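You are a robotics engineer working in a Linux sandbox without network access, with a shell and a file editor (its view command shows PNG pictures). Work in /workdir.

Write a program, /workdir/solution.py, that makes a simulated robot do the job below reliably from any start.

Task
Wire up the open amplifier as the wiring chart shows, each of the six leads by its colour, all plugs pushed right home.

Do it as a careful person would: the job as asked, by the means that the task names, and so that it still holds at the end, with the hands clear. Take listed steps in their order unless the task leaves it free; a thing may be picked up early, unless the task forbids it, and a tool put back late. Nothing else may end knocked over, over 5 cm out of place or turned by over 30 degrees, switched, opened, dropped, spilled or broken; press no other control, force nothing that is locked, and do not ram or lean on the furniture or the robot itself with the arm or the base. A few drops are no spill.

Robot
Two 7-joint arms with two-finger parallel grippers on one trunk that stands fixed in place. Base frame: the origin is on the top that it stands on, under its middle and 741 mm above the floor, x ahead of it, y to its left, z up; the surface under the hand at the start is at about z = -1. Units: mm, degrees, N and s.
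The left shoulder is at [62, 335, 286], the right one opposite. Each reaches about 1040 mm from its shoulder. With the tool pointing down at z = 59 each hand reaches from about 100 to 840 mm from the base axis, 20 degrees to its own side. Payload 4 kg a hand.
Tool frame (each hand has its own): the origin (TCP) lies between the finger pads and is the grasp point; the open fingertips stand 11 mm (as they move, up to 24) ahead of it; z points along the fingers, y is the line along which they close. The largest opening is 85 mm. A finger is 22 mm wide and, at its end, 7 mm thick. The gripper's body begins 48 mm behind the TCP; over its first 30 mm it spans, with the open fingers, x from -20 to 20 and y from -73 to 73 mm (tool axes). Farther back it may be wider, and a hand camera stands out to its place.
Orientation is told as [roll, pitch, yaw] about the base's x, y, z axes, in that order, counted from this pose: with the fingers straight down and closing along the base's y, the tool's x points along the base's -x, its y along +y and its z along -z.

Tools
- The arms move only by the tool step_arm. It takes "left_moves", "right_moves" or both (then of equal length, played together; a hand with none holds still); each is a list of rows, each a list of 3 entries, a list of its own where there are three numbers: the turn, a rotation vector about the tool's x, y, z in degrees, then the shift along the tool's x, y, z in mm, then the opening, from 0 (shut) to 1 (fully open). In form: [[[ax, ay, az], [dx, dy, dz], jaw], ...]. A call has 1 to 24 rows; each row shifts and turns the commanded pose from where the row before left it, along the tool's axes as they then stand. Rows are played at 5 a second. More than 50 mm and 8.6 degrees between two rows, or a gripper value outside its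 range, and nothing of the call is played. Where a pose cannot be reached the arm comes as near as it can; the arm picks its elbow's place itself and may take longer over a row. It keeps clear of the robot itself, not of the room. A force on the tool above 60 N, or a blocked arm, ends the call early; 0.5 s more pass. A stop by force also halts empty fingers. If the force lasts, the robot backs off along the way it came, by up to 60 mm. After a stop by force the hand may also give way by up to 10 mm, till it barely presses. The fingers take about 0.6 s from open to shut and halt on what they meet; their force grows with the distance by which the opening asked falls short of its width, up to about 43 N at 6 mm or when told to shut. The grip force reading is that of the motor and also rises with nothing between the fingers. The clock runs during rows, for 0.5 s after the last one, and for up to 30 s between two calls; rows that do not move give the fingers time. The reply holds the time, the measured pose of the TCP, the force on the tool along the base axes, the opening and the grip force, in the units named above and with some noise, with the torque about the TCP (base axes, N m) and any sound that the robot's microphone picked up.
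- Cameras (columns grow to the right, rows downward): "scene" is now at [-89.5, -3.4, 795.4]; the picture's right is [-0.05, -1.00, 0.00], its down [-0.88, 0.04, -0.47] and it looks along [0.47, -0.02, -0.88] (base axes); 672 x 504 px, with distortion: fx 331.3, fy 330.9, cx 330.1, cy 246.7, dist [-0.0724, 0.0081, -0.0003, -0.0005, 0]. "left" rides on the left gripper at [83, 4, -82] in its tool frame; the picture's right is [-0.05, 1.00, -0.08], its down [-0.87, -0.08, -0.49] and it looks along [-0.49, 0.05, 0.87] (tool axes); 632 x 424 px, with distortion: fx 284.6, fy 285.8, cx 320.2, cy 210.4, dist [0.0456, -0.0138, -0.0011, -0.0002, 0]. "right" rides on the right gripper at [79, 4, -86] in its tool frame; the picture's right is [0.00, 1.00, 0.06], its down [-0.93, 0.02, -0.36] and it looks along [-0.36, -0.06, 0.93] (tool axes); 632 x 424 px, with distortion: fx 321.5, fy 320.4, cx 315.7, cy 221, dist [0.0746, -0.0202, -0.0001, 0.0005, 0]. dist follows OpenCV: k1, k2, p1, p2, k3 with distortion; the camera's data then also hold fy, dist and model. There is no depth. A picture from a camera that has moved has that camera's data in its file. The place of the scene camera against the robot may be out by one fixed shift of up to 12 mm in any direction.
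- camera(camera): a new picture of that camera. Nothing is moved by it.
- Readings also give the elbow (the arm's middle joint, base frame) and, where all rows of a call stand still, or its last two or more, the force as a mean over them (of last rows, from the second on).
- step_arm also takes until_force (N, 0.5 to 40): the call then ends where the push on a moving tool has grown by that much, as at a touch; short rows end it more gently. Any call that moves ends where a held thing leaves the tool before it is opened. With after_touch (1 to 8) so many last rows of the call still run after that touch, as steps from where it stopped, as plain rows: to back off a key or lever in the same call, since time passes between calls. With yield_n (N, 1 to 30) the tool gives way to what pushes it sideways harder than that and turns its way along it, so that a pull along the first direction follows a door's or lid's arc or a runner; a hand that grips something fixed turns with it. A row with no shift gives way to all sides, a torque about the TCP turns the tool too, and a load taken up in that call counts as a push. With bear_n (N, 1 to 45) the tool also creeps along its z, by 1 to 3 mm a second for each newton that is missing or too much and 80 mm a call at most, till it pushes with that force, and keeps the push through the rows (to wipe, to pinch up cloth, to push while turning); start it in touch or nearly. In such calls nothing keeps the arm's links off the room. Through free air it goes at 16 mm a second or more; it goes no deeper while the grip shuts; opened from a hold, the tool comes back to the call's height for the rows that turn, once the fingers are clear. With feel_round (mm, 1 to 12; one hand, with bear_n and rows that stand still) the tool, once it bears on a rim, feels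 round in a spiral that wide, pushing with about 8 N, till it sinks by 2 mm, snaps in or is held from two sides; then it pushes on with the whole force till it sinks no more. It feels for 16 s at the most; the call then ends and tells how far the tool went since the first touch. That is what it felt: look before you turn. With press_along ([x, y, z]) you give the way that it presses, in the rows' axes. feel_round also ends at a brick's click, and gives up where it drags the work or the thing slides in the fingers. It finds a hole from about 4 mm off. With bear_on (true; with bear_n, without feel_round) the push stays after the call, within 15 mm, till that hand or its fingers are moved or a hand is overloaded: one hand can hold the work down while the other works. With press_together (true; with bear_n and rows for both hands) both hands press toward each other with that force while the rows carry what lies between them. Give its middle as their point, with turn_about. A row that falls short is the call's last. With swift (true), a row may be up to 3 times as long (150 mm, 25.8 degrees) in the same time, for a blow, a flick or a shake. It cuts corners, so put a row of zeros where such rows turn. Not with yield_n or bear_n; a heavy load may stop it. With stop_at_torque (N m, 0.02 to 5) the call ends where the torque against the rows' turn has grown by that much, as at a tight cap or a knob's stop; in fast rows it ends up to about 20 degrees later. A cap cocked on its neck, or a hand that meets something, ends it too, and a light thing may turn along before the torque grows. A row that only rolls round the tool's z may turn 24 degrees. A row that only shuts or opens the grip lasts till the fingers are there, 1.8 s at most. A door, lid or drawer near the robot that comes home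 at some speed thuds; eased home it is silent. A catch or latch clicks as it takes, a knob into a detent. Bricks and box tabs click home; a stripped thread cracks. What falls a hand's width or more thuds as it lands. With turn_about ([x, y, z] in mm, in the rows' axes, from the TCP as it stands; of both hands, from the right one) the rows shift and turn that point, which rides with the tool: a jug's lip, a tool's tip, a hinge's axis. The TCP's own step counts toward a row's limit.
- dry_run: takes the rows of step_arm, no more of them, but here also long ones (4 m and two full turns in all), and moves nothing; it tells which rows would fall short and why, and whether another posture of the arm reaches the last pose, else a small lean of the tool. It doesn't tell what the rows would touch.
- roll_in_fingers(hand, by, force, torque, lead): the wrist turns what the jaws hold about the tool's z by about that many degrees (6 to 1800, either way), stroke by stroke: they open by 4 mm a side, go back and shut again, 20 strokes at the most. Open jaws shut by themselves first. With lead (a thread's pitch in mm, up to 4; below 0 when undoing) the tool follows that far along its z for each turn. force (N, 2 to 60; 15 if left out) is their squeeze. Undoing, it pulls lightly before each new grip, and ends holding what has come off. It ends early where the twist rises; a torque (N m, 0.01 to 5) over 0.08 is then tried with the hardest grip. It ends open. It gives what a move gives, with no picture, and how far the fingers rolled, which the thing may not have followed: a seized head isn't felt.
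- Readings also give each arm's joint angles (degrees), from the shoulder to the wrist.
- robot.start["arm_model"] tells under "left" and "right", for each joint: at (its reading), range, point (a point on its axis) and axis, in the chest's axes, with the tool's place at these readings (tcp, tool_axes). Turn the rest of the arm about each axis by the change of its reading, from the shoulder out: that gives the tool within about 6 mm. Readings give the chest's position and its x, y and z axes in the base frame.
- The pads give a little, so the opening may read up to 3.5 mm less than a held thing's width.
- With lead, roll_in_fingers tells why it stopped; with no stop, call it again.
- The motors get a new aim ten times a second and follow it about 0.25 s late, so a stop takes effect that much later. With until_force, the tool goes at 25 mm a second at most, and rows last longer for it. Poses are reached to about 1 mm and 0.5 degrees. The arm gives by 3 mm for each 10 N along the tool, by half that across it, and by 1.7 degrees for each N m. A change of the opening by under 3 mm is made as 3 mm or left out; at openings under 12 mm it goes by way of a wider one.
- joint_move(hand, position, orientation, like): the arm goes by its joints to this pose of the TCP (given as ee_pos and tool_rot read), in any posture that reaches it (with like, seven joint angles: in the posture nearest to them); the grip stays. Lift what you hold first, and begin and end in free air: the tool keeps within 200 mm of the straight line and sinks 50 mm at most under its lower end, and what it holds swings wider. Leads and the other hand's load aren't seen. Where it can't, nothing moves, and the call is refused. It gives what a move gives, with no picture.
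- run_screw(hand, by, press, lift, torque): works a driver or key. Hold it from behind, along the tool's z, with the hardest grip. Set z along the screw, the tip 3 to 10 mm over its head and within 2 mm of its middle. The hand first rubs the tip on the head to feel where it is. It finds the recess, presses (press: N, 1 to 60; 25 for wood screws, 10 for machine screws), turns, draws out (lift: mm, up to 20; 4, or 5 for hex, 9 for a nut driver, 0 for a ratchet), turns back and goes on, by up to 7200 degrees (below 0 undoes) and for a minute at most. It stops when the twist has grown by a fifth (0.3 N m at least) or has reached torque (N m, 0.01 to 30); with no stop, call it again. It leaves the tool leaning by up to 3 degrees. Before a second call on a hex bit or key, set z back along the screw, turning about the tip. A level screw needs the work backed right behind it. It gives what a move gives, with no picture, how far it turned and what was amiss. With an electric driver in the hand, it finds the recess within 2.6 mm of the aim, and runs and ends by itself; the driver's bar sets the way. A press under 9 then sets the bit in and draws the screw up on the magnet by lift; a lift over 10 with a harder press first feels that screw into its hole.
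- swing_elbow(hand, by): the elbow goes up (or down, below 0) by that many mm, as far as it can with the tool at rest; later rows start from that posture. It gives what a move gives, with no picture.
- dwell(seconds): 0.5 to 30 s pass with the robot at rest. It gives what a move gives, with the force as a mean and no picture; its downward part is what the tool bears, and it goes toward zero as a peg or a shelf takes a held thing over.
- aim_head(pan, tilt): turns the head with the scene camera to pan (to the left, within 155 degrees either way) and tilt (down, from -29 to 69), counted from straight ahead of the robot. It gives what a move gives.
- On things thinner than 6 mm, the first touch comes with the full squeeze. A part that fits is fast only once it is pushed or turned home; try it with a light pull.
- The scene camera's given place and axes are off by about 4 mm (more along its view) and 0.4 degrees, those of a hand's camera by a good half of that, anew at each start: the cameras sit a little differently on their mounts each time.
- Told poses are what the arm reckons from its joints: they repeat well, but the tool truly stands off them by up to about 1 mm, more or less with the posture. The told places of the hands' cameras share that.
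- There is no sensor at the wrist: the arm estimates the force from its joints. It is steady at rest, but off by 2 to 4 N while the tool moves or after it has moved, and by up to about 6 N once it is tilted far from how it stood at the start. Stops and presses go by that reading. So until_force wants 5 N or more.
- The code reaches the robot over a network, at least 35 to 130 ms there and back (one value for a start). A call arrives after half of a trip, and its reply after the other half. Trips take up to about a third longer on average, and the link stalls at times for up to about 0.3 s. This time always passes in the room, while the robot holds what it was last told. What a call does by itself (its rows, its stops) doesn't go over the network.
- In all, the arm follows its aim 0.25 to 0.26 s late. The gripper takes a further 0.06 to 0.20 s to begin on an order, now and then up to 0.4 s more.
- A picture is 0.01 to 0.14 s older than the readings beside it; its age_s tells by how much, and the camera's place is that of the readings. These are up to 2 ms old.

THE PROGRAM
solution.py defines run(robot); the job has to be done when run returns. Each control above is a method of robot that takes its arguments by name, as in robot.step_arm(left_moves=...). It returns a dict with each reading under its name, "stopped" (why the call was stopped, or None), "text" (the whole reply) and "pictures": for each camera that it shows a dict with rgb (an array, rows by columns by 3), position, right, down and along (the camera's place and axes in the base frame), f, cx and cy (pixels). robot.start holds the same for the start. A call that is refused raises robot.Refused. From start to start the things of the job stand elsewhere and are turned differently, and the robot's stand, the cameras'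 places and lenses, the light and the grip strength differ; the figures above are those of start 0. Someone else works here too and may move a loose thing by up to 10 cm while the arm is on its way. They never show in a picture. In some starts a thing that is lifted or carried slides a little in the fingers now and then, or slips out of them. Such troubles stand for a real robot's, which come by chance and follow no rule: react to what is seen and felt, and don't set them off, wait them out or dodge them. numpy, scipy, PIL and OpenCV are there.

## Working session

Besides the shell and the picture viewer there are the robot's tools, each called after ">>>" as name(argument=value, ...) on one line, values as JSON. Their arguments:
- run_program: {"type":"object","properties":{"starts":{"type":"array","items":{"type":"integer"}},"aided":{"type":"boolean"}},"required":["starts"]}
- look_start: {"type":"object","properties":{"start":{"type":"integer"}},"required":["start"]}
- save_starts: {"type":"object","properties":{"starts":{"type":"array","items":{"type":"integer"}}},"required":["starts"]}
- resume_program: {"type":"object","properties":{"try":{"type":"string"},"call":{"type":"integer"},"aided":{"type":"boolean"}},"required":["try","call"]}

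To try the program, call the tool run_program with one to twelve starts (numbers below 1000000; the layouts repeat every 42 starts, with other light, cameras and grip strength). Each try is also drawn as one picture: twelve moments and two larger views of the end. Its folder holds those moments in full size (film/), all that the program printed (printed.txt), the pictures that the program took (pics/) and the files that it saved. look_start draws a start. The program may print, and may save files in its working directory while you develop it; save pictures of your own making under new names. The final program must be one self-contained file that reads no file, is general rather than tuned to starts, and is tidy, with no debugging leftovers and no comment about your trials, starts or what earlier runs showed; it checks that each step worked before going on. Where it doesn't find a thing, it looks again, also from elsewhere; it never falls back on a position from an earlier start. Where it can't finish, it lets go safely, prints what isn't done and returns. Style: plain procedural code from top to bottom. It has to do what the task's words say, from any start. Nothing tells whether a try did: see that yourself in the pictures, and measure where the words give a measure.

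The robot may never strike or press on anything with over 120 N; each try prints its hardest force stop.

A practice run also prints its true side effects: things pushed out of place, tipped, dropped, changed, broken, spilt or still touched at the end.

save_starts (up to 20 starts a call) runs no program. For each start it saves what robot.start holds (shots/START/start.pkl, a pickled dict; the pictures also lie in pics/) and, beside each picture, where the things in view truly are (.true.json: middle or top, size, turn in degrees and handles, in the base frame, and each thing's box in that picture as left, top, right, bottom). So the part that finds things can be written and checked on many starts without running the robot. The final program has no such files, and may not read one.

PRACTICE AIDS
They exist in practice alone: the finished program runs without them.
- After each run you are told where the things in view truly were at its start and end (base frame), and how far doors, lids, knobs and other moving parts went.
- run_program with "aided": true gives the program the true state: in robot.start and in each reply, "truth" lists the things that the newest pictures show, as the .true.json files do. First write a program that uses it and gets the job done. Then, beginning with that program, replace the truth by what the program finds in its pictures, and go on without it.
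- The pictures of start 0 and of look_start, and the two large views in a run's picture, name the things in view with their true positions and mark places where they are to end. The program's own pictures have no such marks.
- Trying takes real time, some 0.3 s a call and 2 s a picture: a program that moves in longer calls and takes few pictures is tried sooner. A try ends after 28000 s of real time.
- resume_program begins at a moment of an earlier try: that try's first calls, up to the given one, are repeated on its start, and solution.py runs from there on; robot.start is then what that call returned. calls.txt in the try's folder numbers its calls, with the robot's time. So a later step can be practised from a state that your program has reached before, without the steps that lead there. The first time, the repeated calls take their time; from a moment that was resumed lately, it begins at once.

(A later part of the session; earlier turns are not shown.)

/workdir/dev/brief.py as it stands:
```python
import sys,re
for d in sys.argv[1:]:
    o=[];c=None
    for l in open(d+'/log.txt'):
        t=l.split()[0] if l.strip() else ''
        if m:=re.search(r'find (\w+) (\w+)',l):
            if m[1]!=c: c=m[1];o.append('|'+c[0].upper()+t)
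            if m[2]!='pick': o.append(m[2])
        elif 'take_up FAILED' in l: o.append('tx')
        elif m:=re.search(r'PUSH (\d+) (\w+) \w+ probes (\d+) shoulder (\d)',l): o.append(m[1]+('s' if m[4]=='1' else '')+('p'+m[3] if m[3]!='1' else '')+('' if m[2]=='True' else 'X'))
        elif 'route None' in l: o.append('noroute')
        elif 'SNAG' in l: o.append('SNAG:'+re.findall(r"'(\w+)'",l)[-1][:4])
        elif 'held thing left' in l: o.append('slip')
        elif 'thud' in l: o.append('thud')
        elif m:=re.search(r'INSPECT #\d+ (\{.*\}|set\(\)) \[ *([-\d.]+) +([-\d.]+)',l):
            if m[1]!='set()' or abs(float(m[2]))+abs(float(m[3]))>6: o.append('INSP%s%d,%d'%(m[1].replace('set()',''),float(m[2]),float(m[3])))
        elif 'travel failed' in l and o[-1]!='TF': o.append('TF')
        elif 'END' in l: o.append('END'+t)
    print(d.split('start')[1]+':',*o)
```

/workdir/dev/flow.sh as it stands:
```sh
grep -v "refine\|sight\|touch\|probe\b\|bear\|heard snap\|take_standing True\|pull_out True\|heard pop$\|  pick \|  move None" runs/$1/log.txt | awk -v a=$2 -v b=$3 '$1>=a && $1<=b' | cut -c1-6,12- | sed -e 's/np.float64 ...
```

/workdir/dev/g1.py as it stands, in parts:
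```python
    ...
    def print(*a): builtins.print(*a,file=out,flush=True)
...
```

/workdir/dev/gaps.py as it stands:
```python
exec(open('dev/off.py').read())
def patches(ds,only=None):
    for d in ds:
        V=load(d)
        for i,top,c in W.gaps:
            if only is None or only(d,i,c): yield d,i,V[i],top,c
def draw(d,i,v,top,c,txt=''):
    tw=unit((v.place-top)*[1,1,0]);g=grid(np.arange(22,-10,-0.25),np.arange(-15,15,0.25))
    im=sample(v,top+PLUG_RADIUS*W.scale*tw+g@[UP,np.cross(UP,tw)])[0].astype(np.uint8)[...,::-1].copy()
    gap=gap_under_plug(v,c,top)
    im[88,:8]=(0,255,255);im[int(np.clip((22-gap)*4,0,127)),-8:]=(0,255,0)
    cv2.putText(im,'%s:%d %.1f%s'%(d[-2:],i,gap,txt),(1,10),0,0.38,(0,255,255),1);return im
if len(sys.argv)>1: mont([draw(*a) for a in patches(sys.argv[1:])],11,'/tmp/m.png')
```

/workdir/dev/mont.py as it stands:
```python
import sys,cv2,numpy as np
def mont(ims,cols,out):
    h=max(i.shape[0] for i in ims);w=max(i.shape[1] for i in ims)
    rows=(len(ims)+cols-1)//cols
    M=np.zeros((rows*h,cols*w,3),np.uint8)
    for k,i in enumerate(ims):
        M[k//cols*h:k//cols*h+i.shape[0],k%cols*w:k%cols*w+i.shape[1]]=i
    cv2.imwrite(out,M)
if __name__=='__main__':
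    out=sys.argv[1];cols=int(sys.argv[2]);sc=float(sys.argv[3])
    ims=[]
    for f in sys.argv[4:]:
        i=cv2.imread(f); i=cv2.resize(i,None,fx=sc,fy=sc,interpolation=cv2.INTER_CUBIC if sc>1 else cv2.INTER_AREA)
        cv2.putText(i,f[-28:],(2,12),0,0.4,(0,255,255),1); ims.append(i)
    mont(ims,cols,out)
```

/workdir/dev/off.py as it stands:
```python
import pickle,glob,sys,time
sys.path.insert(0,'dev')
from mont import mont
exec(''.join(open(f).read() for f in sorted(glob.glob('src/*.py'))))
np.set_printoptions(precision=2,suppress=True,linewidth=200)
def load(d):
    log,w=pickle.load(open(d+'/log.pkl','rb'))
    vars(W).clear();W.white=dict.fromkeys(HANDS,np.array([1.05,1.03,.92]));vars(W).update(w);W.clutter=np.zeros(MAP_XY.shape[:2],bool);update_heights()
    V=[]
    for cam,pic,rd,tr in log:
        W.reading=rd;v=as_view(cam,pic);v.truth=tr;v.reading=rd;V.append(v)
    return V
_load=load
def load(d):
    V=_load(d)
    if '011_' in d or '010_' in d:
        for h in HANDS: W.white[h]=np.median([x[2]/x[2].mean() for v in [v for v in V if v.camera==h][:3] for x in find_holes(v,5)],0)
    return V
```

>>> run_program(starts=[20,21,22,23,24,25,26,27,28,29,30,31])

```text
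start 20: the program ran to its end; ended at 1713 s after 883 calls; force stops 1, the hardest at 60 N; side effects: none; picture: runs/029_start20/film.png
truly, at the start (base frame, mm): yellow lead middle [246.0, 216.0, 0.0]; yellow plug middle [202.0, 167.0, 4.0], turned 172.0 degrees; yellow plug middle [234.0, 132.0, 4.0], turned 133.0 degrees; red lead middle [193.0, -296.0, 0.0]; red plug middle [167.0, -229.0, 4.0], turned 163.0 degrees; red plug middle [207.0, -216.0, 4.0], turned 154.0 degrees; white lead middle [395.0, 349.0, 0.0]; white plug middle [369.0, 271.0, 4.0], turned 11.0 degrees; white plug middle [422.0, 273.0, 4.0], turned 159.0 degrees; green lead middle [358.0, -242.0, 0.0]; green plug middle [355.0, -169.0, 4.0], turned -25.0 degrees; green plug middle [391.0, -168.0, 4.0], turned 2.0 degrees; blue lead middle [578.0, 303.0, 0.0]; blue plug middle [523.0, 227.0, 4.0], turned 29.0 degrees; blue plug middle [638.0, 244.0, 4.0], turned -10.0 degrees; purple lead middle [560.0, -316.0, 0.0]
truly, at the end (base frame, mm): yellow lead middle [449.0, 52.0, 89.0]; yellow plug middle [418.0, 40.0, 52.0], turned 153.0 degrees; yellow plug middle [423.0, 98.0, 52.0], turned -155.0 degrees; red lead middle [368.0, 19.0, 91.0]; red plug middle [413.0, -9.0, 52.0], turned 164.0 degrees; red plug middle [357.0, -25.0, 52.0], turned 87.0 degrees; white lead middle [314.0, 127.0, 92.0]; white plug middle [334.0, 78.0, 50.0], turned 118.0 degrees; white plug middle [340.0, 140.0, 49.0], turned 67.0 degrees; green lead middle [355.0, -14.0, 82.0]; green plug middle [314.0, -22.0, 49.0], turned 48.0 degrees; green plug middle [330.0, 32.0, 49.0], turned -77.0 degrees; blue lead middle [368.0, -34.0, 101.0]; blue plug middle [408.0, -66.0, 52.0], turned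 -86.0 degrees; blue plug middle [322.0, -64.0, 52.0], turned -19.0 degrees; purple lead middle [374.0, -121.0, 60.0]

start 21: the program ran to its end; ended at 1673 s after 895 calls; force stops 0; side effects: none; picture: runs/029_start21/film.png
truly, at the start (base frame, mm): yellow lead middle [152.0, 225.0, 1.0]; yellow plug middle [119.0, 153.0, 4.0], turned -2.0 degrees; yellow plug middle [149.0, 158.0, 4.0], turned -39.0 degrees; red lead middle [124.0, -117.0, 1.0]; red plug middle [122.0, -31.0, 4.0], turned 162.0 degrees; red plug middle [183.0, -68.0, 4.0], turned 26.0 degrees; white lead middle [219.0, 274.0, 1.0]; white plug middle [299.0, 225.0, 4.0], turned 90.0 degrees; white plug middle [287.0, 315.0, 4.0], turned 116.0 degrees; green lead middle [214.0, -259.0, 1.0]; green plug middle [188.0, -205.0, 4.0], turned -29.0 degrees; green plug middle [253.0, -171.0, 4.0], turned -17.0 degrees; blue lead middle [437.0, 347.0, 1.0]; blue plug middle [348.0, 329.0, 4.0], turned -62.0 degrees; blue plug middle [420.0, 267.0, 4.0], turned 138.0 degrees; purple lead middle [474.0, -268.0, 1.0]
truly, at the end (base frame, mm): yellow lead middle [360.0, 116.0, 89.0]; yellow plug middle [364.0, 71.0, 52.0], turned -150.0 degrees; red lead middle [334.0, 35.0, 62.0]; red plug middle [361.0, 23.0, 52.0], turned -74.0 degrees; red plug middle [306.0, 5.0, 51.0], turned 102.0 degrees; white lead middle [297.0, 137.0, 115.0]; white plug middle [283.0, 168.0, 49.0], turned 144.0 degrees; white plug middle [280.0, 106.0, 49.0], turned -15.0 degrees; green lead middle [284.0, 55.0, 84.0]; green plug middle [263.0, 8.0, 49.0], turned -83.0 degrees; green plug middle [278.0, 61.0, 49.0], turned 108.0 degrees; blue lead middle [297.0, -35.0, 66.0]; blue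 plug middle [273.0, -34.0, 52.0], turned -39.0 degrees; blue plug middle [358.0, -33.0, 52.0], turned 65.0 degrees; purple lead middle [310.0, -103.0, 99.0]; purple plug middle [356.0, -76.0, 52.0], turned 153.0 degrees

start 22: the program ran to its end; ended at 1869 s after 1026 calls; force stops 0; side effects: none; picture: runs/029_start22/film.png
truly, at the start (base frame, mm): yellow lead middle [224.0, 383.0, -6.0]; yellow plug middle [180.0, 324.0, -2.0], turned 163.0 degrees; yellow plug middle [247.0, 297.0, -2.0], turned 177.0 degrees; red lead middle [238.0, -230.0, -6.0]; red plug middle [250.0, -156.0, -2.0], turned 0.0 degrees; red plug middle [266.0, -160.0, -2.0], turned 141.0 degrees; white lead middle [339.0, 337.0, -6.0]; white plug middle [398.0, 253.0, -2.0], turned 62.0 degrees; white plug middle [391.0, 346.0, -2.0], turned 20.0 degrees; green lead middle [327.0, -280.0, -6.0]; green plug middle [339.0, -193.0, -2.0], turned 153.0 degrees; green plug middle [367.0, -224.0, -2.0], turned 162.0 degrees; blue lead middle [541.0, 402.0, -6.0]; blue plug middle [455.0, 361.0, -2.0], turned -52.0 degrees; blue plug middle [577.0, 319.0, -2.0], turned -179.0 degrees; purple lead middle [468.0, -302.0, -6.0]
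truly, at the end (base frame, mm): yellow lead middle [444.0, 134.0, 67.0]; yellow plug middle [413.0, 144.0, 45.0], turned -135.0 degrees; yellow plug middle [414.0, 86.0, 45.0], turned -133.0 degrees; red lead middle [359.0, 30.0, 100.0]; red plug middle [361.0, 16.0, 45.0], turned 118.0 degrees; red plug middle [415.0, 37.0, 45.0], turned 96.0 degrees; white lead middle [334.0, 158.0, 69.0]; white plug middle [329.0, 115.0, 43.0], turned 41.0 degrees; white plug middle [328.0, 176.0, 43.0], turned 77.0 degrees; green lead middle [300.0, 33.0, 91.0]; green plug middle [318.0, 16.0, 43.0], turned 17.0 degrees; green plug middle [329.0, 70.0, 43.0], turned -73.0 degrees; blue lead middle [348.0, -5.0, 86.0]; blue plug middle [416.0, -19.0, 45.0], turned -61.0 degrees; blue plug middle [331.0, -25.0, 45.0], turned -32.0 degrees; purple lead middle [378.0, -61.0, 105.0]

start 23: the simulator could not run this start; take another

start 24: the program ran to its end; ended at 1856 s after 976 calls; force stops 0; side effects: none; picture: runs/029_start24/film.png
truly, at the start (base frame, mm): yellow lead middle [284.0, 340.0, -4.0]; yellow plug middle [244.0, 280.0, -1.0], turned 0.0 degrees; yellow plug middle [295.0, 260.0, -1.0], turned -168.0 degrees; red lead middle [188.0, -279.0, -4.0]; red plug middle [166.0, -225.0, -1.0], turned -6.0 degrees; red plug middle [188.0, -191.0, -1.0], turned 19.0 degrees; white lead middle [392.0, 347.0, -4.0]; white plug middle [357.0, 275.0, -1.0], turned -13.0 degrees; white plug middle [393.0, 273.0, -1.0], turned -31.0 degrees; green lead middle [434.0, -248.0, -5.0]; green plug middle [351.0, -207.0, -1.0], turned -135.0 degrees; green plug middle [470.0, -157.0, -1.0], turned -8.0 degrees; blue lead middle [463.0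, 319.0, -4.0]; blue plug middle [441.0, 254.0, -1.0], turned -176.0 degrees; blue plug middle [481.0, 237.0, -1.0], turned 174.0 degrees; purple lead middle [546.0, -235.0, -4.0]
truly, at the end (base frame, mm): yellow lead middle [330.0, 115.0, 58.0]; yellow plug middle [353.0, 66.0, 47.0], turned -43.0 degrees; yellow plug middle [350.0, 125.0, 47.0], turned -99.0 degrees; red lead middle [301.0, 6.0, 79.0]; white lead middle [236.0, 125.0, 105.0]; white plug middle [266.0, 92.0, 45.0], turned -2.0 degrees; white plug middle [263.0, 155.0, 45.0], turned -40.0 degrees; green lead middle [285.0, 33.0, 97.0]; green plug middle [259.0, -8.0, 45.0], turned -88.0 degrees; green plug middle [268.0, 47.0, 45.0], turned 168.0 degrees; blue lead middle [298.0, -14.0, 89.0]; blue plug middle [358.0, -39.0, 47.0], turned -117.0 degrees; blue plug middle [273.0, -48.0, 47.0], turned -32.0 degrees; purple lead middle [305.0, -84.0, 110.0]; purple plug middle [275.0, -89.0, 47.0], turned 163.0 degrees; purple plug middle [360.0, -82.0, 47.0], turned -45.0 degrees

start 25: the program ran to its end; ended at 1676 s after 874 calls; force stops 0; side effects: none; picture: runs/029_start25/film.png
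truly, at the start (base frame, mm): yellow lead middle [83.0, 225.0, -3.0]; yellow plug middle [116.0, 162.0, 1.0], turned -137.0 degrees; yellow plug middle [147.0, 172.0, 1.0], turned -147.0 degrees; red lead middle [115.0, -181.0, -3.0]; red plug middle [137.0, -103.0, 1.0], turned 141.0 degrees; red plug middle [168.0, -128.0, 1.0], turned -32.0 degrees; white lead middle [281.0, 256.0, -3.0]; white plug middle [329.0, 187.0, 1.0], turned 52.0 degrees; white plug middle [344.0, 216.0, 1.0], turned 159.0 degrees; green lead middle [246.0, -316.0, -3.0]; green plug middle [275.0, -240.0, 1.0], turned 138.0 degrees; green plug middle [308.0, -263.0, 1.0], turned -28.0 degrees; blue lead middle [457.0, 336.0, -3.0]; blue plug middle [444.0, 270.0, 1.0], turned -155.0 degrees; blue plug middle [502.0, 256.0, 1.0], turned 179.0 degrees; purple lead middle [438.0, -309.0, -3.0]
truly, at the end (base frame, mm): yellow lead middle [387.0, 75.0, 86.0]; yellow plug middle [369.0, 21.0, 55.0], turned -93.0 degrees; yellow plug middle [372.0, 86.0, 54.0], turned -157.0 degrees; red lead middle [320.0, -24.0, 109.0]; red plug middle [366.0, -33.0, 54.0], turned 137.0 degrees; red plug middle [305.0, -53.0, 54.0], turned 150.0 degrees; white lead middle [298.0, 76.0, 67.0]; white plug middle [275.0, 59.0, 52.0], turned 142.0 degrees; white plug middle [278.0, 128.0, 52.0], turned -173.0 degrees; green lead middle [283.0, -15.0, 111.0]; green plug middle [258.0, -50.0, 52.0], turned -94.0 degrees; green plug middle [273.0, 9.0, 52.0], turned 141.0 degrees; blue lead middle [295.0, -74.0, 99.0]; blue plug middle [363.0, -95.0, 54.0], turned -124.0 degrees; blue plug middle [269.0, -96.0, 55.0], turned -22.0 degrees; purple lead middle [314.0, -165.0, 73.0]

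start 26: the simulator could not run this start; take another

start 27: the simulator could not run this start; take another

start 28: the program ran to its end; ended at 1913 s after 957 calls; force stops 0; side effects: none; picture: runs/029_start28/film.png
truly, at the start (base frame, mm): yellow lead middle [159.0, 333.0, -1.0]; yellow plug middle [138.0, 229.0, 2.0], turned 13.0 degrees; yellow plug middle [200.0, 305.0, 2.0], turned -19.0 degrees; red lead middle [235.0, -259.0, -1.0]; red plug middle [232.0, -179.0, 2.0], turned 143.0 degrees; red plug middle [295.0, -202.0, 2.0], turned -42.0 degrees; white lead middle [281.0, 341.0, -1.0]; white plug middle [231.0, 272.0, 2.0], turned -32.0 degrees; white plug middle [299.0, 263.0, 2.0], turned 26.0 degrees; green lead middle [326.0, -318.0, -1.0]; green plug middle [290.0, -245.0, 2.0], turned 171.0 degrees; green plug middle [381.0, -242.0, 2.0], turned -19.0 degrees; blue lead middle [436.0, 367.0, -1.0]; blue plug middle [441.0, 304.0, 2.0], turned -146.0 degrees; blue plug middle [473.0, 288.0, 2.0], turned 23.0 degrees; purple lead middle [458.0, -299.0, 4.0]
truly, at the end (base frame, mm): yellow lead middle [287.0, 110.0, 86.0]; yellow plug middle [304.0, 58.0, 53.0], turned -97.0 degrees; yellow plug middle [303.0, 119.0, 53.0], turned -125.0 degrees; red lead middle [287.0, -9.0, 70.0]; red plug middle [305.0, 6.0, 53.0], turned 124.0 degrees; red plug middle [249.0, -16.0, 53.0], turned 173.0 degrees; white lead middle [195.0, 121.0, 68.0]; white plug middle [213.0, 87.0, 50.0], turned -20.0 degrees; white plug middle [211.0, 152.0, 50.0], turned 172.0 degrees; green lead middle [199.0, -12.0, 96.0]; green plug middle [203.0, -17.0, 50.0], turned -104.0 degrees; green plug middle [214.0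, 40.0, 50.0], turned -79.0 degrees; blue lead middle [252.0, -24.0, 102.0]; blue plug middle [307.0, -53.0, 53.0], turned -19.0 degrees; blue plug middle [217.0, -60.0, 53.0], turned 87.0 degrees; purple lead middle [253.0, -70.0, 87.0]

start 29: the program ran to its end; ended at 1492 s after 835 calls; force stops 0; side effects: none; picture: runs/029_start29/film.png
truly, at the start (base frame, mm): yellow lead middle [212.0, 317.0, -7.0]; yellow plug middle [131.0, 275.0, -3.0], turned -9.0 degrees; yellow plug middle [244.0, 227.0, -3.0], turned 153.0 degrees; red lead middle [171.0, -248.0, -7.0]; red plug middle [148.0, -169.0, -3.0], turned 171.0 degrees; red plug middle [239.0, -189.0, -3.0], turned 110.0 degrees; white lead middle [417.0, 336.0, -7.0]; white plug middle [355.0, 299.0, -3.0], turned -63.0 degrees; white plug middle [417.0, 242.0, -3.0], turned 174.0 degrees; green lead middle [385.0, -279.0, -7.0]; green plug middle [314.0, -271.0, -3.0], turned 65.0 degrees; green plug middle [315.0, -220.0, -3.0], turned 71.0 degrees; blue lead middle [479.0, 320.0, -7.0]; blue plug middle [499.0, 243.0, -3.0], turned 33.0 degrees; blue plug middle [532.0, 264.0, -3.0], turned 46.0 degrees; purple lead middle [475.0, -273.0, -7.0]
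truly, at the end (base frame, mm): yellow lead middle [417.0, 102.0, 92.0]; yellow plug middle [400.0, 48.0, 49.0], turned -111.0 degrees; yellow plug middle [405.0, 112.0, 49.0], turned -144.0 degrees; red lead middle [345.0, 17.0, 96.0]; red plug middle [397.0, -5.0, 49.0], turned 119.0 degrees; red plug middle [336.0, -23.0, 49.0], turned 93.0 degrees; white lead middle [306.0, 102.0, 118.0]; white plug middle [309.0, 87.0, 46.0], turned 19.0 degrees; white plug middle [314.0, 155.0, 47.0], turned 69.0 degrees; green lead middle [318.0, -22.0, 78.0]; green plug middle [289.0, -20.0, 46.0], turned 34.0 degrees; green plug middle [306.0, 39.0, 46.0], turned -79.0 degrees; blue lead middle [331.0, -35.0, 85.0]; blue plug middle [392.0, -66.0, 49.0], turned -131.0 degrees; blue plug middle [299.0, -65.0, 49.0], turned -23.0 degrees; purple lead middle [343.0, -75.0, 85.0]

start 30: the program ran to its end; ended at 1638 s after 862 calls; force stops 0; side effects: none; picture: runs/029_start30/film.png
truly, at the start (base frame, mm): yellow lead middle [215.0, 427.0, 2.0]; yellow plug middle [168.0, 350.0, 6.0], turned -172.0 degrees; yellow plug middle [267.0, 362.0, 6.0], turned -9.0 degrees; red lead middle [146.0, -196.0, 2.0]; red plug middle [95.0, -128.0, 6.0], turned -163.0 degrees; red plug middle [203.0, -123.0, 6.0], turned -27.0 degrees; white lead middle [369.0, 425.0, 2.0]; white plug middle [330.0, 352.0, 6.0], turned -5.0 degrees; white plug middle [417.0, 347.0, 6.0], turned -150.0 degrees; green lead middle [350.0, -246.0, 2.0]; green plug middle [326.0, -156.0, 6.0], turned 177.0 degrees; green plug middle [382.0, -182.0, 6.0], turned 96.0 degrees; blue lead middle [503.0, 418.0, 2.0]; blue plug middle [477.0, 356.0, 6.0], turned 5.0 degrees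; blue plug middle [514.0, 330.0, 6.0], turned 173.0 degrees; purple lead middle [495.0, -155.0, 2.0]
truly, at the end (base frame, mm): yellow lead middle [413.0, 189.0, 101.0]; yellow plug middle [396.0, 130.0, 59.0], turned -178.0 degrees; yellow plug middle [395.0, 194.0, 59.0], turned -138.0 degrees; red lead middle [371.0, 87.0, 65.0]; red plug middle [337.0, 53.0, 59.0], turned 120.0 degrees; red plug middle [396.0, 76.0, 59.0], turned 125.0 degrees; white lead middle [288.0, 204.0, 78.0]; white plug middle [301.0, 230.0, 56.0], turned 74.0 degrees; white plug middle [301.0, 162.0, 56.0], turned -114.0 degrees; green lead middle [288.0, 96.0, 65.0]; green plug middle [302.0, 113.0, 56.0], turned 32.0 degrees; green plug middle [289.0, 52.0, 56.0], turned 109.0 degrees; blue lead middle [336.0, 43.0, 94.0]; blue plug middle [397.0, 14.0, 59.0], turned -120.0 degrees; blue plug middle [303.0, 8.0, 59.0], turned -39.0 degrees; purple lead middle [347.0, -51.0, 80.0]

start 31: the program ran to its end; ended at 1929 s after 1023 calls; force stops 0; side effects: none; picture: runs/029_start31/film.png
truly, at the start (base frame, mm): yellow plug middle [224.0, 379.0, 6.0], turned 77.0 degrees; yellow plug middle [215.0, 440.0, 6.0], turned -135.0 degrees; red lead middle [196.0, -190.0, 2.0]; red plug middle [248.0, -161.0, 6.0], turned -72.0 degrees; red plug middle [232.0, -116.0, 6.0], turned -22.0 degrees; white lead middle [292.0, 462.0, 2.0]; white plug middle [322.0, 374.0, 6.0], turned -147.0 degrees; white plug middle [303.0, 423.0, 6.0], turned -22.0 degrees; green lead middle [405.0, -161.0, 4.0]; green plug middle [354.0, -86.0, 6.0], turned 29.0 degrees; green plug middle [436.0, -85.0, 6.0], turned 6.0 degrees; blue lead middle [396.0, 450.0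, 2.0]; blue plug middle [426.0, 382.0, 6.0], turned -136.0 degrees; blue plug middle [443.0, 389.0, 6.0], turned -169.0 degrees; purple lead middle [453.0, -208.0, 2.0]; purple plug middle [430.0, -135.0, 6.0], turned 0.0 degrees
truly, at the end (base frame, mm): yellow lead middle [371.0, 199.0, 94.0]; yellow plug middle [364.0, 146.0, 57.0], turned 165.0 degrees; yellow plug middle [363.0, 209.0, 58.0], turned -162.0 degrees; red lead middle [303.0, 97.0, 92.0]; red plug middle [308.0, 70.0, 57.0], turned 127.0 degrees; red plug middle [366.0, 94.0, 58.0], turned 112.0 degrees; white lead middle [279.0, 222.0, 75.0]; white plug middle [271.0, 176.0, 55.0], turned 42.0 degrees; white plug middle [269.0, 243.0, 55.0], turned 79.0 degrees; green lead middle [286.0, 110.0, 66.0]; green plug middle [261.0, 69.0, 55.0], turned 108.0 degrees; green plug middle [272.0, 128.0, 55.0], turned -54.0 degrees; blue lead middle [312.0, 12.0, 75.0]; blue plug middle [275.0, 25.0, 57.0], turned -20.0 degrees; blue plug middle [367.0, 33.0, 58.0], turned 122.0 degrees; purple lead middle [311.0, 19.0, 101.0]
```

```bash
cd /workdir; cp -r src src_v6; R=$(ls -d runs/029_*/log.txt | xargs -n1 dirname); python dev/brief.py $R; python dev/t30.py $R; cat runs/029_*/printed.txt; grep -h "GONE\|STOP" runs/029_*/log.txt | cut -c1-140; ls runs/029_start20/film | head -20; ls runs/029_start23 2>&1; python dev/gaps.py $R
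```

```text
20: |Y130 move 7s 8 |R412 move 4s 9 |G728 noroute 2 3 |B1002 5 10 |P1248 move 11 6 |W1497 0s 1 END1713
21: |Y128 7 move 8 |R400 move 4 9 |G678 move 3 2s |W938 move 1s 0 |B1216 5 move 10 |P1487 6p2 11 END1672
22: |Y120 7s 8 |R328 tx move 4s 9 |G633 2 3 |W855 0s move move move noroute move 1 |B1268 5 SNAG:deli move 10 |P1614 move 6 11 END1869
23: |Y140 noroute 8p2 7 |R456 move 4s move 9 |G786 move 3 2 |B1083 5 pull 10 5 |P1473 move 11p2 6 |W1758 move move 0s
24: |Y114 move tx slip 7 move move move move pull 7 8 |R636 move 4p2 9 |G909 3 2s |W1106 1s 0 |B1322 5 10s |P1575 move 6 slip 11 END1856
25: |Y132 move 7 8 |R391 move 4s 9 |G642 move 3 2 |B913 5 10 |P1191 11 6 |W1420 move 0 1 END1676
26: |Y131 move 7s 8 |R391 4 9 |G621 3 2 |W824 move 0 1sX 1 |B1193 5p11X 5p11X 10 pull 5p11X move
27: |Y126 move tx drag drag 7 8 |R489 move 4 9 |G798 3 2 |W1010 0 noroute 1 |B1256 5 pull 10 5 |P1623 11s move thud tx move noroute move
28: |Y161 move tx 7 move 8 |R457 move 4 move 9 |G786 3 move 2 |B1068 move 5 pull 10 5 |P1510 11sp2 6 |W1724 1 0s END1912
29: |Y122 move tx 7 8p4 |R359 move 4 9p2 |G648 2 3 |B839 5 10p2 |P1078 11 6 |W1286 0 1 END1492
30: |Y117 7 move 8 |R348 move 4 9 |G623 3 2 |W838 0 TF tx move 1 |B1166 5 10 |P1414 11 INSP-6,5 6 END1638
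31: |Y108 move move 7p2 8s |R418 move 4 9 |G702 3 2 |W934 0 move move move move tx move 1 |B1363 move 5 move move 10 |P1736 11 6 END1929
029 20 2:12 3':10 0:17s 1':12 | 7:7s 8':17 4:20s 9':16 5:19 10':15 11:15 6':18 |
029 21 3:15 2':24 1:23s 0':11 | 7:13 8':18 4:20 9':17 5:9 10':17 6:20 11':13 |
029 22 2:12 3':9 0:19s 1':20 | 7:29s 8':16 4:24s 9':12 5:9 10':12 6:19 11':15 |
029 23 3:11 2':15 0:21s | 8:14 7':11 4:24s 9':11 5:20 10:19 5':8 11:17 6':21 |
029 24 3:15 2':17 1:20s 0':18 | 7:14 7:17 8':20 4:15 9':14 5:13 10':18 6:14 11':20 |
029 25 3:20 2':12 0:13 1':17 | 7:15 8':14 4:16s 9':16 5:20 10':15 11:19 6':10 |
029 26 3:12 2':13 0:17 1':-X 1':19 | 7:35s 8':10 4:10 9':14 5:-X 5:-X 10:20 5:-X |
029 27 3:15 2':11 0:8 1':13 | 7:8 8':10 4:17 9':9 5:16 10:16 5':10 11:25s |
029 28 3:18 2':15 1:19 0':25 | 7:13 8':9 4:19 9':14 5:9 10:8 5':18 11:13s 6':13 |
029 29 2:9 3':10 0:8 1':12 | 7:12 8':11 4:18 9':20 5:13 10':20 11:15 6':10 |
029 30 3:11 2':9 0:18 1':9 | 7:7 8':14 4:13 9':17 5:15 10':15 11:14 6':10 |
029 31 3:14 2':16 0:19 1':21 | 7:16 8':24 4:9 9':11 5:19 10':13 11:9 6':18 |
  277  854   STOP step_arm stopped in row 1 (right hand): the force on the tool passed its limit at 60 N (the readings are from after the st
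 1705 2402   GONE? 2 False #114
 1667 2354   GONE? 7 False #119
 1667 2354   GONE? 2 False #119
 1667 2355   GONE? 0 False #119
  228  803   STOP step_arm stopped in row 1 (left hand): the held thing left the tool; the commanded pose is now the measured one
 1827 2526   STOP step_arm stopped in row 1 (right hand): the held thing left the tool; the commanded pose is now the measured one
  275  828   STOP step_arm stopped in row 1 (right hand): the force on the tool passed its limit at 60 N (the readings are from after the st
 1513 2128   GONE? 7 False #103
 1513 2128   GONE? 0 False #103
 1907 2524   GONE? 3 False #130
 1907 2525   GONE? 0 False #130
 1624 2283   GONE? 7 False #115
 1624 2283   GONE? 8 False #115
 1624 2283   GONE? 4 False #115
 1624 2283   GONE? 9 False #115
 1624 2283   GONE? 3 False #115
 1624 2283   GONE? 5 False #115
 1624 2284   GONE? 10 False #115
 1624 2284   GONE? 11 False #115
 1624 2284   GONE? 6 False #115
00_0s.png
01_45s.png
02_124s.png
03_192s.png
04_286s.png
05_400s.png
06_573s.png
07_791s.png
08_1111s.png
09_1310s.png
10_1541s.png
11_1713s.png
log.txt
pics
printed.txt
solution.pyTraceback (most recent call last):
  File "/workdir/dev/gaps.py", line 13, in <module>
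    if len(sys.argv)>1: mont([draw(*a) for a in patches(sys.argv[1:])],11,'/tmp/m.png')
                                                ~~~~~~~^^^^^^^^^^^^^^
  File "/workdir/dev/gaps.py", line 4, in patches
    V=load(d)
  File "<string>", line 15, in load
  File "<string>", line 7, in load
FileNotFoundError: [Errno 2] No such file or directory: 'runs/029_start23/log.pkl'
```

View /tmp/m.png

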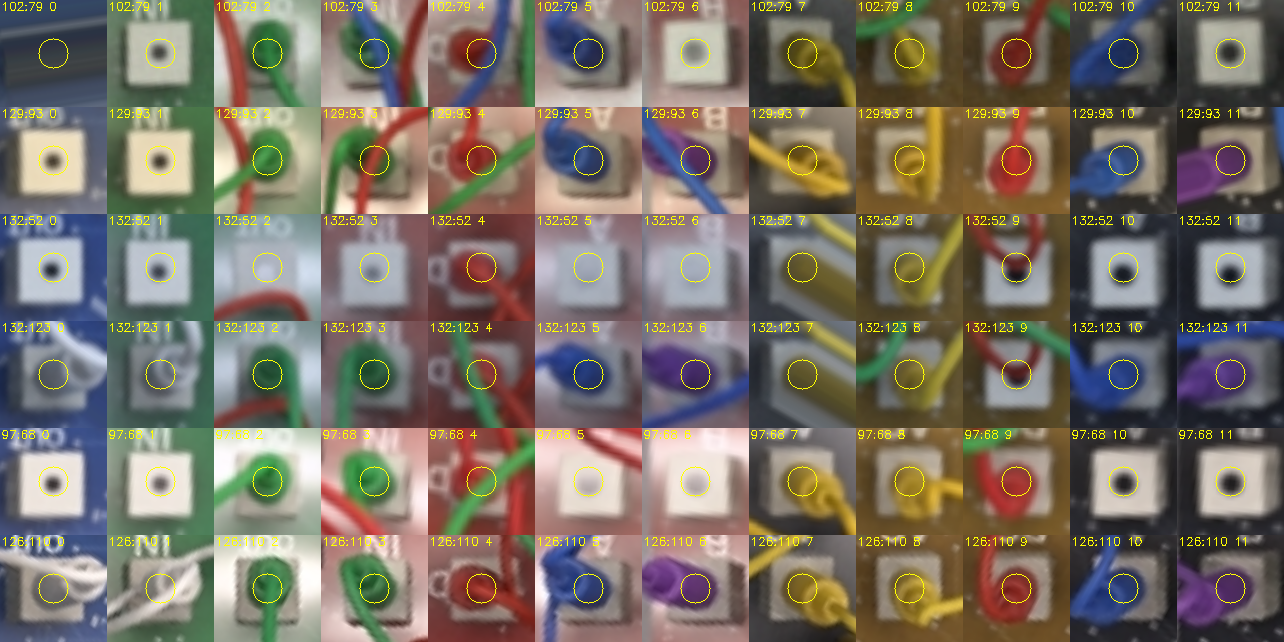

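```bash
cd /workdir; for s in 23 26 27; do echo "== $s"; tail -n 4 runs/029_start$s/log.txt | cut -c1-200; ls -la --time-style=full-iso runs/029_start$s | tail -n 4| cut -c23-; ls runs/029_start$s/pics | wc -l; done; for s in 22 24 28 31; do tail -n 1 runs/029_start$s/log.txt | cut -c1-20;  ls -la --time-style=full-iso runs/029_start$s/log.txt | cut -c23-; done; free -m; df -h /workdir | tail -1
```

```text
== 23
 1982 2561     bear 32.0 True [-7.8 -0.8 21.1] 18.0 None | 0.6,3.1,2,None -9.1,26.4,6,None -9.2,25.0,8,None -9.1,24.9,12,None -9.2,24.9,15,None -9.0,24.9,21,None -7.8,21.1,17,None!
 1987 2568     finish False True | -7.8,20.9,21,None -7.8,20.9,24,None -7.6,20.8,28,None -7.2,20.7,32,None -7.5,20.6,9,None -7.6,20.6,2,None
 1987 2569     GAP #126 0.0 None None
 1987 2569   PUSH 0 True right probes 1 shoulder 1 lean 55.0 tip -0.65 err None call 968
ent 21563 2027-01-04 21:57:44.693016625 +0000 log.txt
ent 12288 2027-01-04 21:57:52.666064854 +0000 pics
ent     0 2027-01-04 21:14:55.715683632 +0000 printed.txt
ent 99583 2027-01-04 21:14:55.377376173 +0000 solution.py
264
== 26
 1767 2553   move ('right', '[ 261. -186.    1.] h14 t0 s1.76', 'back 12 lean -25 flip 1 cost 15.0', array([ 350.8, -260.8,   21.7]))
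 1767 2553 find blue move #112 ['[ 252. -115.    1.] h113 t0 s1.80', '[ 261. -186.    1.] h14 t0 s1.76'] []
 1786 2561     refine #113 (array([-1.4, -0.7]), 0)
 1791 2563   take_up [14.9  0.  16.6] back 12.5 gap 12.0 44.8 tip z 1.3 None call 1009
ent 20091 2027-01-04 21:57:42.132725452 +0000 log.txt
ent 12288 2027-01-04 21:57:39.669495559 +0000 pics
ent     0 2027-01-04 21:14:57.623276599 +0000 printed.txt
ent 99583 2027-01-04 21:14:57.314724027 +0000 solution.py
234
== 27
 2023 2588   pick ('left', '[ 291. -166.    5.] h-78 t0 s1.80', 'lean 35 gap 21 cost 10.1 onward 3.7 sock 6')
 2023 2591   PULL ('right', 11, np.float64(45.0), np.float64(17.38045971826251))
 2023 2591 find purple pick #145 ['[ 291. -166.    5.] h-78 t0 s1.80'] []
 2040 2599     refine #146 (array([ 0.1, -0. ]), 0)
ent 22664 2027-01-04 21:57:52.069016895 +0000 log.txt
ent 12288 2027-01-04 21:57:52.036461082 +0000 pics
ent     0 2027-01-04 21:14:32.599642900 +0000 printed.txt
ent 99583 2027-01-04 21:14:32.302163168 +0000 solution.py
300
 1869 2525 END {7: '
nt 22800 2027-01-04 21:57:26.690983432 +0000 runs/029_start22/log.txt
 1856 2550 END {7: '
nt 20890 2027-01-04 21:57:02.880336092 +0000 runs/029_start24/log.txt
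 1912 2527 END {7: '
nt 20331 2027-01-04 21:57:05.866617404 +0000 runs/029_start28/log.txt
 1929 2501 END {7: '
nt 20693 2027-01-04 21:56:13.265899469 +0000 runs/029_start31/log.txt
               total        used        free      shared  buff/cache   available
Mem:            3984         462        3075          13         699        3522
Swap:              0           0           0
/dev/vda        252G   13G   70G  15% /
```

```bash
cd /workdir; sh dev/flow.sh 029_start26 1190 2400 170; awk '$1>=1193 && $1<=1330' runs/029_start26/log.txt | grep "sight\|touch\|probe" | cut -c1-110
```

```text
 1193 find blue pick #84 ['[377 326 1] h-103 t0 s1.80','[407 314 1] h-118 t0 s1.79'] []
 1217 take_up [ 2 0 33.3] tip 0.91 None call 679
 1217 route sock 5 side -50 way (-156,221) [52 56 -0 75 -1 84 -2] 6.7 rank 0/16
 1314 PUSH 5 False left probes 11 shoulder 0 lean 55 tip 0.91 call 737
 1331 STAND ASIDE [ 204.8 -125.2 38.4]
 1353 find blue pick #91 ['[ 220 -123 1] h111 t0 s1.80','[213 -35 1] h147 t0 s1.79'] []
 1384 take_up [ 2.6 -0 34.5] tip 1.11 None call 764
 1384 route sock 5 side -19 way (-131,221) [ 34 48 -0 95 -31 64 -33] 6.4 rank 0/16
 1462 PUSH 5 False right probes 11 shoulder 0 lean 55 tip 1.11 call 828
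 1480 STAND ASIDE [ 223.1 -191.9 40.7]
 1504 find blue pick #98 ['[ 197 -117 1] h55 t0 s1.80','[ 215 -203 2] h116 t3 s1.79'] []
 1530 take_up [ 2.7 -0 32.9] tip 1.07 None call 853
 1530 route sock 10 side -40 way (-96,221) [ 27 50 -0 90 -37 61 -43] 7.1 rank 0/19
 1594 finish True True | 0.6,-0.6,2,None -10.6,19.8,6,None -10.5,19.5,10,None -10.5,19.3,14,None -10.4,19.2,18,None -10.3,19.1,22,None -10.3,19,26,None -10.2,19,29,None -
 1594 GAP #102 -0 None None
 1594 PUSH 10 True right probes 1 shoulder 0 lean 55 tip 1.07 call 894
 1613 PULL ('right',10,(45),(21.874410984904863))
 1613 find blue pull #105 ['[396 -49 6] h-107 t31 s1.56'] []
 1626 route sock 5 side -50 way (-120,221) [ 23 47 -0 112 -56 54 -25] 6.8 rank 0/14
 1724 PUSH 5 False right probes 11 shoulder 0 lean 45 tip 1.07 call 984
 1742 STAND ASIDE [ 243.9 -217.7 38.4]
 1767 move ('right','[ 261 -186 1] h14 t0 s1.76','back 12 lean -25 flip 1 cost 15',([ 350.8,-260.8,21.7]))
 1767 find blue move #112 ['[ 252 -115 1] h113 t0 s1.80','[ 261 -186 1] h14 t0 s1.76'] []
 1791 take_up [14.9 0 16.6] tip 1.3 None call 1009
 1270 1940     sight #86 [-0.8 -0.5 -0.7] [10, 5, 6]
 1270 1943     sight #87 [-0.4 -0.6 -0.4] [10, 11, 6]
 1275 1949     touch 16 [-0.6  5.1  7.6] 4.3 None
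 1278 1954     probe [0.1 0.1 6.4] 5.8 None
 1284 1963     probe [ 2.6 -0.   6.8] 5.3 None
 1287 1967     probe [-2.7 -0.2  7.5] 9.1 None
 1290 1972     probe [0.5 2.1 7. ] 6.6 None
 1293 1977     probe [-0.5 -1.7  6.9] 5.7 None
 1296 1982     probe [ 0.7 -1.7  6.4] 6.9 None
 1301 1989     probe [-1.3  3.   7.3] 8.4 None
 1304 1994     probe [5.6 0.2 7.3] 7.2 None
 1307 1999     probe [-4.6 -0.1  7.1] 8.2 None
 1310 2005     probe [-0.9  5.   7. ] 9.5 None
 1314 2011     probe [-0.  -3.7  7. ] 7.5 None
 1314 2011   PUSH 5 False left probes 11 shoulder 0 lean 55.0 tip 0.91 err None call 737
```

```bash
cd /workdir; awk '$1>=1384 && $1<=1730' runs/029_start26/log.txt | grep "sight\|touch\|probe " | cut -c1-6,12-70 | sed 's/None//; s/  */ /g' | paste - - - ; ls runs/029_start26/pics | grep png | sed -n '88,112p' | tr '\n' ' '; head -3 runs/029_start26/log.txt | cut -c1-200
```

```text
 1414 sight #93 [-1.1 -1.4 0. ] [5, 6]	 1415 sight #94 [-0.6 -0.8 0.5] [10, 5, 6]	 1420 touch 16 [0.3 3.6 7.8] 5.2 
 1423 probe [-0.4 -0.1 6.4] 4.8 	 1429 probe [ 2. -0. 6.7] 5.4 	 1433 probe [-2.5 -0.2 7.8] 6.1 
 1436 probe [1. 1.9 7.4] 5.6 	 1440 probe [-1.4 -2.2 7.6] 6.1 	 1443 probe [ 0.5 -2.1 7.3] 5.7 
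 1446 probe [-1.8 1.8 7.5] 5.8 	 1449 probe [4.7 0.7 7.6] 7.9 	 1452 probe [-5.4 -0.6 7.5] 7.3 
 1455 probe [-0. 5.3 7.1] 5.6 	 1461 probe [-0.1 -5.1 7. ] 6.7 	 1561 sight #100 [-0.6 -1. 0.2] [10, 5, 6]
 1562 sight #101 [-0.5 -0.9 0.1] [10, 5, 6]	 1566 touch 16 [0.2 4.8 8.1] 3.7 	 1570 probe [-0.3 -0.3 6.4] 3.8 
 1586 touch 14 [-10.6 -0.4 20.2] 2.6 	 1622 sight #106 [ 0.2 -0.8 0.3] [11, 6]	 1670 sight #107 [-1.9 -0.3 -0.2] [10]
 1671 sight #108 [-1.8 -0.2 -0.1] [10, 11]	 1676 touch 16 [1.2 4.6 9.3] 4.1 	 1679 probe [ 0.3 -0.3 8.2] 3.1 
 1684 probe [2. 0.2 8. ] 3.2 	 1691 probe [-2.6 -0.7 9.2] 6.8 	 1694 probe [1.5 2. 8.2] 5.0 
 1699 probe [-1.6 -2.2 9.1] 7.8 	 1702 probe [ 0.9 -2.1 8.7] 5.8 	 1707 probe [-1.6 2.4 8.8] 7.9 
 1710 probe [ 4.3 -0.2 8.8] 5.3 	 1713 probe [-5.6 -0.3 8.9] 7.6 	 1716 probe [-0.7 4.5 8.6] 5.5 
 1722 probe [-0.3 -4.7 8.6] 4.3 		
669_right.png 671_right.png 707_right.png 714_right.png 717_left.png 719_left.png 722_left.png 732_left.png 734_left.png 798_left.png 800_left.png 803_left.png 805_left.png 810_right.png 820_right.png 822_right.png 891_right.png 894_right.png 896_right.png 898_right.png 901_right.png 911_right.png 913_right.png 948_right.png 955_right.png    77   73 study True [335.  106.3] 10.45 -5.05 0.922 [array([-1. ,  0.3,  2.1]), array([-0. , -0.9, -2.9])] {'white': 2, 'yellow': 2, 'red': 3, 'green': 2, 'blue': 2, 'purple': 2}
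   77  576 order ['yellow', 'red', 'green', 'white', 'blue', 'purple']
   77  587   pick None
```

```bash
cd /workdir; python - <<'E'
import glob,json,os,numpy as np
fs=sorted(glob.glob('runs/029_start26/pics/*.json'),key=lambda f:int(os.path.basename(f).split('_')[0]))
for i,f in enumerate(fs):
    j=json.load(open(f))
    if i>86 and j['position'][2]<160: print(i,os.path.basename(f),np.round(j['position']))
E
```

```text
89 732_left.json [372. -88. 128.]
90 734_left.json [385. -83. 118.]
96 820_right.json [413. -39. 130.]
97 822_right.json [421. -32. 119.]
103 911_right.json [474. -66. 130.]
104 913_right.json [476. -51. 118.]
105 948_right.json [469. -44. 107.]
109 963_right.json [ 432. -121.  122.]
110 972_right.json [374. -99. 107.]
111 974_right.json [381. -86.  96.]
116 1060_right.json [ 390. -152.  131.]
```

```bash
cd /workdir; cat > dev/pf.py <<'E'
import sys,cv2,glob
sys.path.insert(0,'dev')
from mont import mont
sc=float(sys.argv[2]);ims=[]
for n in sys.argv[3:]:
    i=cv2.resize(cv2.imread(glob.glob('runs/%s/pics/%03d_*.png'%(sys.argv[1],int(n)))[0]),None,fx=sc,fy=sc,interpolation=cv2.INTER_AREA);cv2.putText(i,n,(2,14),0,0.5,(0,255,255),1);ims.append(i)
mont(ims,min(len(ims),int(2.01/sc)),'/tmp/m.png')
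E
python dev/pf.py 029_start26 1 734 822 913 974
```

```text
(no output)
```

View /tmp/m.png

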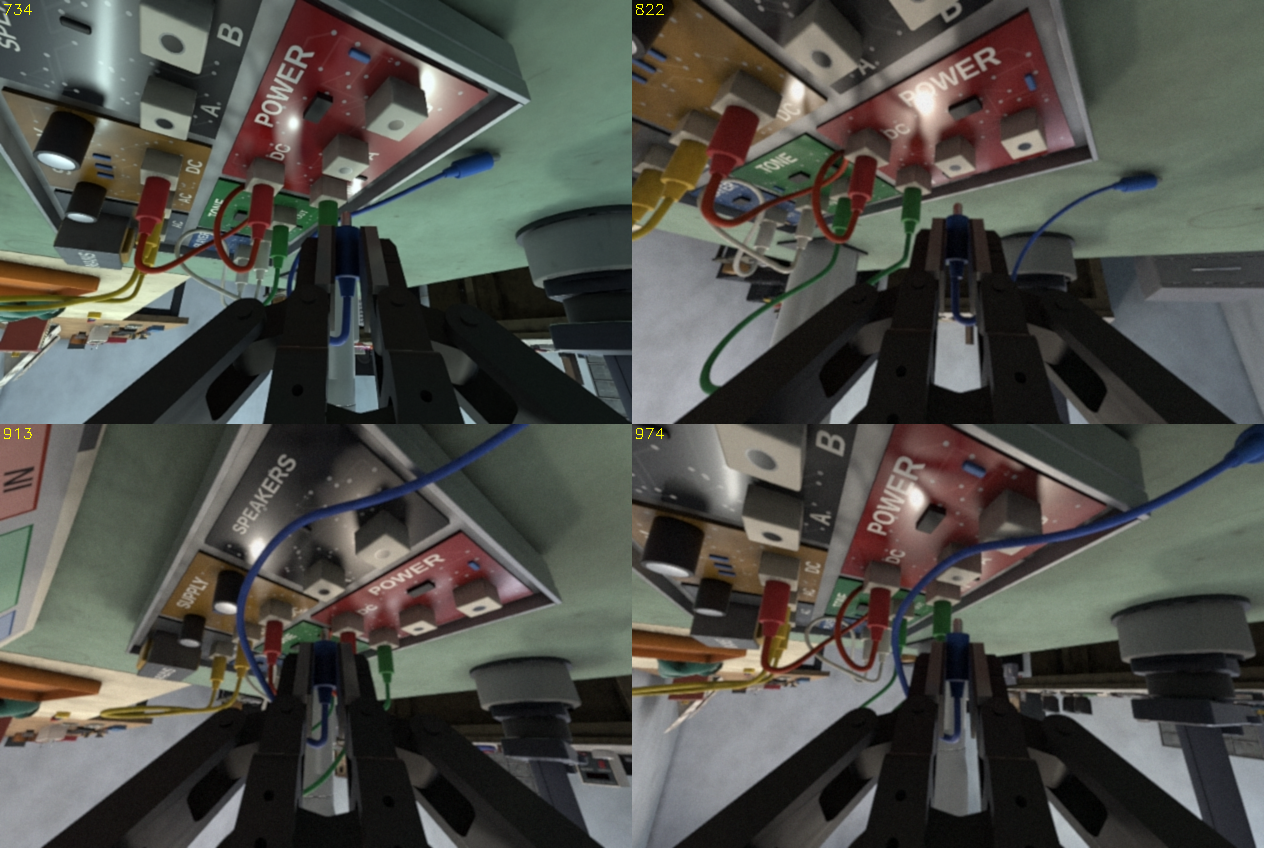

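```bash
cd /workdir; grep "bear\|touch 16\|PUSH" runs/029_start26/log.txt | sed 's/,None//g; s/None//g; s/  */ /g; s/tip.*//' | cut -c1-900
```

```text
 248 784 touch 16 [0.1 5.3 8.4] 4.1 
 259 800 bear 21.0 False [-1.6 -0.2 3.3] 21.1 | -0.2,6.8,5 -0.2,6.7,7 -0.1,6.3,11 -0.3,4.7,12 -0.6,4.6,14 -1.5,4.0,16 -1.7,3.7,18 -1.7,3.4,19 -1.6,3.3,22
 276 828 bear 32.0 True [-8.1 0.4 20.8] 0.8 | -1.4,3.3,4 -0.9,3.4,0 -9.9,24.8,5 -10.7,24.5,9 -10.8,24.4,12 -10.9,24.4,15 -11.1,24.2,18 -11.6,24.2,22 -11.8,24.2,27 -12.2,24.1,30 -8.1,20.8,35!
 283 844 PUSH 7 True right probes 1 shoulder 1 lean 45.0 
 339 905 touch 16 [0.4 5.5 8.1] 3.3 
 346 915 bear 21.0 True [ 0.5 -0.2 -0.4] 7.7 | 0.4,4.9,5 0.3,4.1,7 0.3,2.9,9 0.3,1.2,9 0.5,-0.4,10!
 365 945 PUSH 8 True right probes 1 shoulder 0 lean 35.0 
 473 1076 touch 16 [0.9 4.7 8.5] 2.4 
 480 1086 bear 21.0 True [ 0.7 -0.2 0.4] 8.8 | 0.5,5.7,6 0.7,4.9,7 0.6,3.9,9 0.7,1.8,9 0.7,0.4,10!
 496 1109 PUSH 4 True left probes 1 shoulder 0 lean 35.0 
 561 1165 touch 16 [0.7 5.1 7.3] 7.5 
 570 1177 bear 21.0 True [-1. 0. -0.8] 12.3 | -0.3,6.0,7 -0.9,4.8,6 -1.0,4.3,8 -1.3,3.7,11 -1.1,2.8,14 -1.1,0.4,13 -1.0,-0.8,13!
 588 1206 PUSH 9 True right probes 1 shoulder 0 lean 45.0 
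 691 1303 touch 16 [ 1.2 5. 12.6] 3.4 
 700 1314 bear 21.0 True [0.3 0.1 0.9] 9.9 | 0.0,8.4,3 0.1,6.4,4 0.0,6.0,5 0.1,4.5,8 0.1,4.0,10 0.2,3.3,12 0.3,0.9,11!
 715 1336 PUSH 3 True left probes 1 shoulder 0 lean 40.0 
 772 1384 touch 16 [ 0.4 5.8 13.2] 4.3 
 782 1397 bear 21.0 True [-0.1 -0.1 0.3] 12.2 | 0.0,9.3,4 -0.2,6.7,3 -0.0,6.1,5 -0.1,5.3,7 -0.0,4.4,9 0.0,3.9,13 -0.1,2.0,12 -0.1,0.3,13!
 800 1423 PUSH 2 True right probes 1 shoulder 0 lean 50.0 
 941 1547 touch 16 [-0.5 5.5 12.3] 1.9 
 952 1563 bear 21.0 True [-0.3 0.2 -0.9] 15.2 | 0.4,8.7,4 0.3,8.3,5 0.2,5.8,5 0.2,5.2,7 0.2,4.7,9 0.1,4.3,11 -0.3,3.7,13 -0.5,3.3,14 -0.6,3.2,16 -0.4,1.6,17 -0.3,-0.9,17!
 973 1596 PUSH 0 True right probes 1 shoulder 0 lean 45.0 
 1030 1651 touch 16 [ 0.6 5.8 12.2] 3.1 
 1040 1665 bear 21.0 False [-1. 0. 3.6] 19.3 | -0.4,9.2,4 -0.3,8.8,6 -0.7,8.5,8 -0.7,5.4,8 -0.7,5.1,11 -0.7,4.7,13 -0.5,4.2,16 -0.6,3.9,18 -1.0,3.6,21
 1068 1713 bear 26.0 False [-7.1 0.6 21.9] 25.6 | -1.0,3.5,3 -8.0,25.5,5 -8.1,24.5,8 -8.1,24.6,12 -8.0,24.6,16 -8.1,24.6,20 -8.1,24.6,24 -8.1,24.7,28 -8.1,24.6,14 -8.0,24.6,10 -6.2,24.8,10 -5.8,24.6,11 -5.3,24.5,15 -4.7,24.4,19 -4.5,24.0,22 -4.6,24.0,27 -6.2,21.8,12 -7.1,21.9,12 -7.0,21.9,12 -7.0,21.9,13 -7.1,21.9,11 -7.0,21.8,15 -7.1,21.9,19 -7.0,21.9,23 -7.1,21.9,26
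 1075 1722 PUSH 1 False right probes 1 shoulder 1 lean 35.0 
 1138 1797 touch 16 [-1. 5.2 10.9] 2.9 
 1148 1812 bear 21.0 True [-1.2 -0.2 -1.9] 19.1 | -1.2,8.7,3 -1.2,8.2,4 -1.1,7.6,6 -1.1,6.9,8 -1.1,4.2,8 -1.2,3.7,10 -1.2,3.2,13 -1.2,2.6,17 -1.3,-0.4,15 -1.2,-1.9,19!
 1165 1842 PUSH 1 True right probes 1 shoulder 0 lean 55.0 
 1275 1949 touch 16 [-0.6 5.1 7.6] 4.3 
 1314 2011 PUSH 5 False left probes 11 shoulder 0 lean 55.0 
 1420 2116 touch 16 [0.3 3.6 7.8] 5.2 
 1462 2180 PUSH 5 False right probes 11 shoulder 0 lean 55.0 
 1566 2282 touch 16 [0.2 4.8 8.1] 3.7 
 1576 2302 bear 21.0 True [ 0.6 -0.5 -0.6] 15.8 | 0.1,6.4,8 0.7,5.6,9 0.8,5.4,12 0.8,6.4,9 0.8,6.4,14 -0.5,6.3,6 0.3,5.9,10 0.5,5.5,13 2.0,6.6,9 1.9,6.6,12 0.0,7.2,9 0.0,7.1,11 0.1,7.1,16 -0.1,7.1,9 -0.1,7.0,13 -0.2,6.3,5 0.2,5.9,9 0.6,5.1,9 0.6,4.7,12 0.6,4.5,15 0.6,3.8,18 0.6,3.5,20 0.6,-0.6,15!
 1594 2340 PUSH 10 True right probes 1 shoulder 0 lean 55.0 
 1676 2437 touch 16 [1.2 4.6 9.3] 4.1 
 1724 2505 PUSH 5 False right probes 11 shoulder 0 lean 45.0 
```

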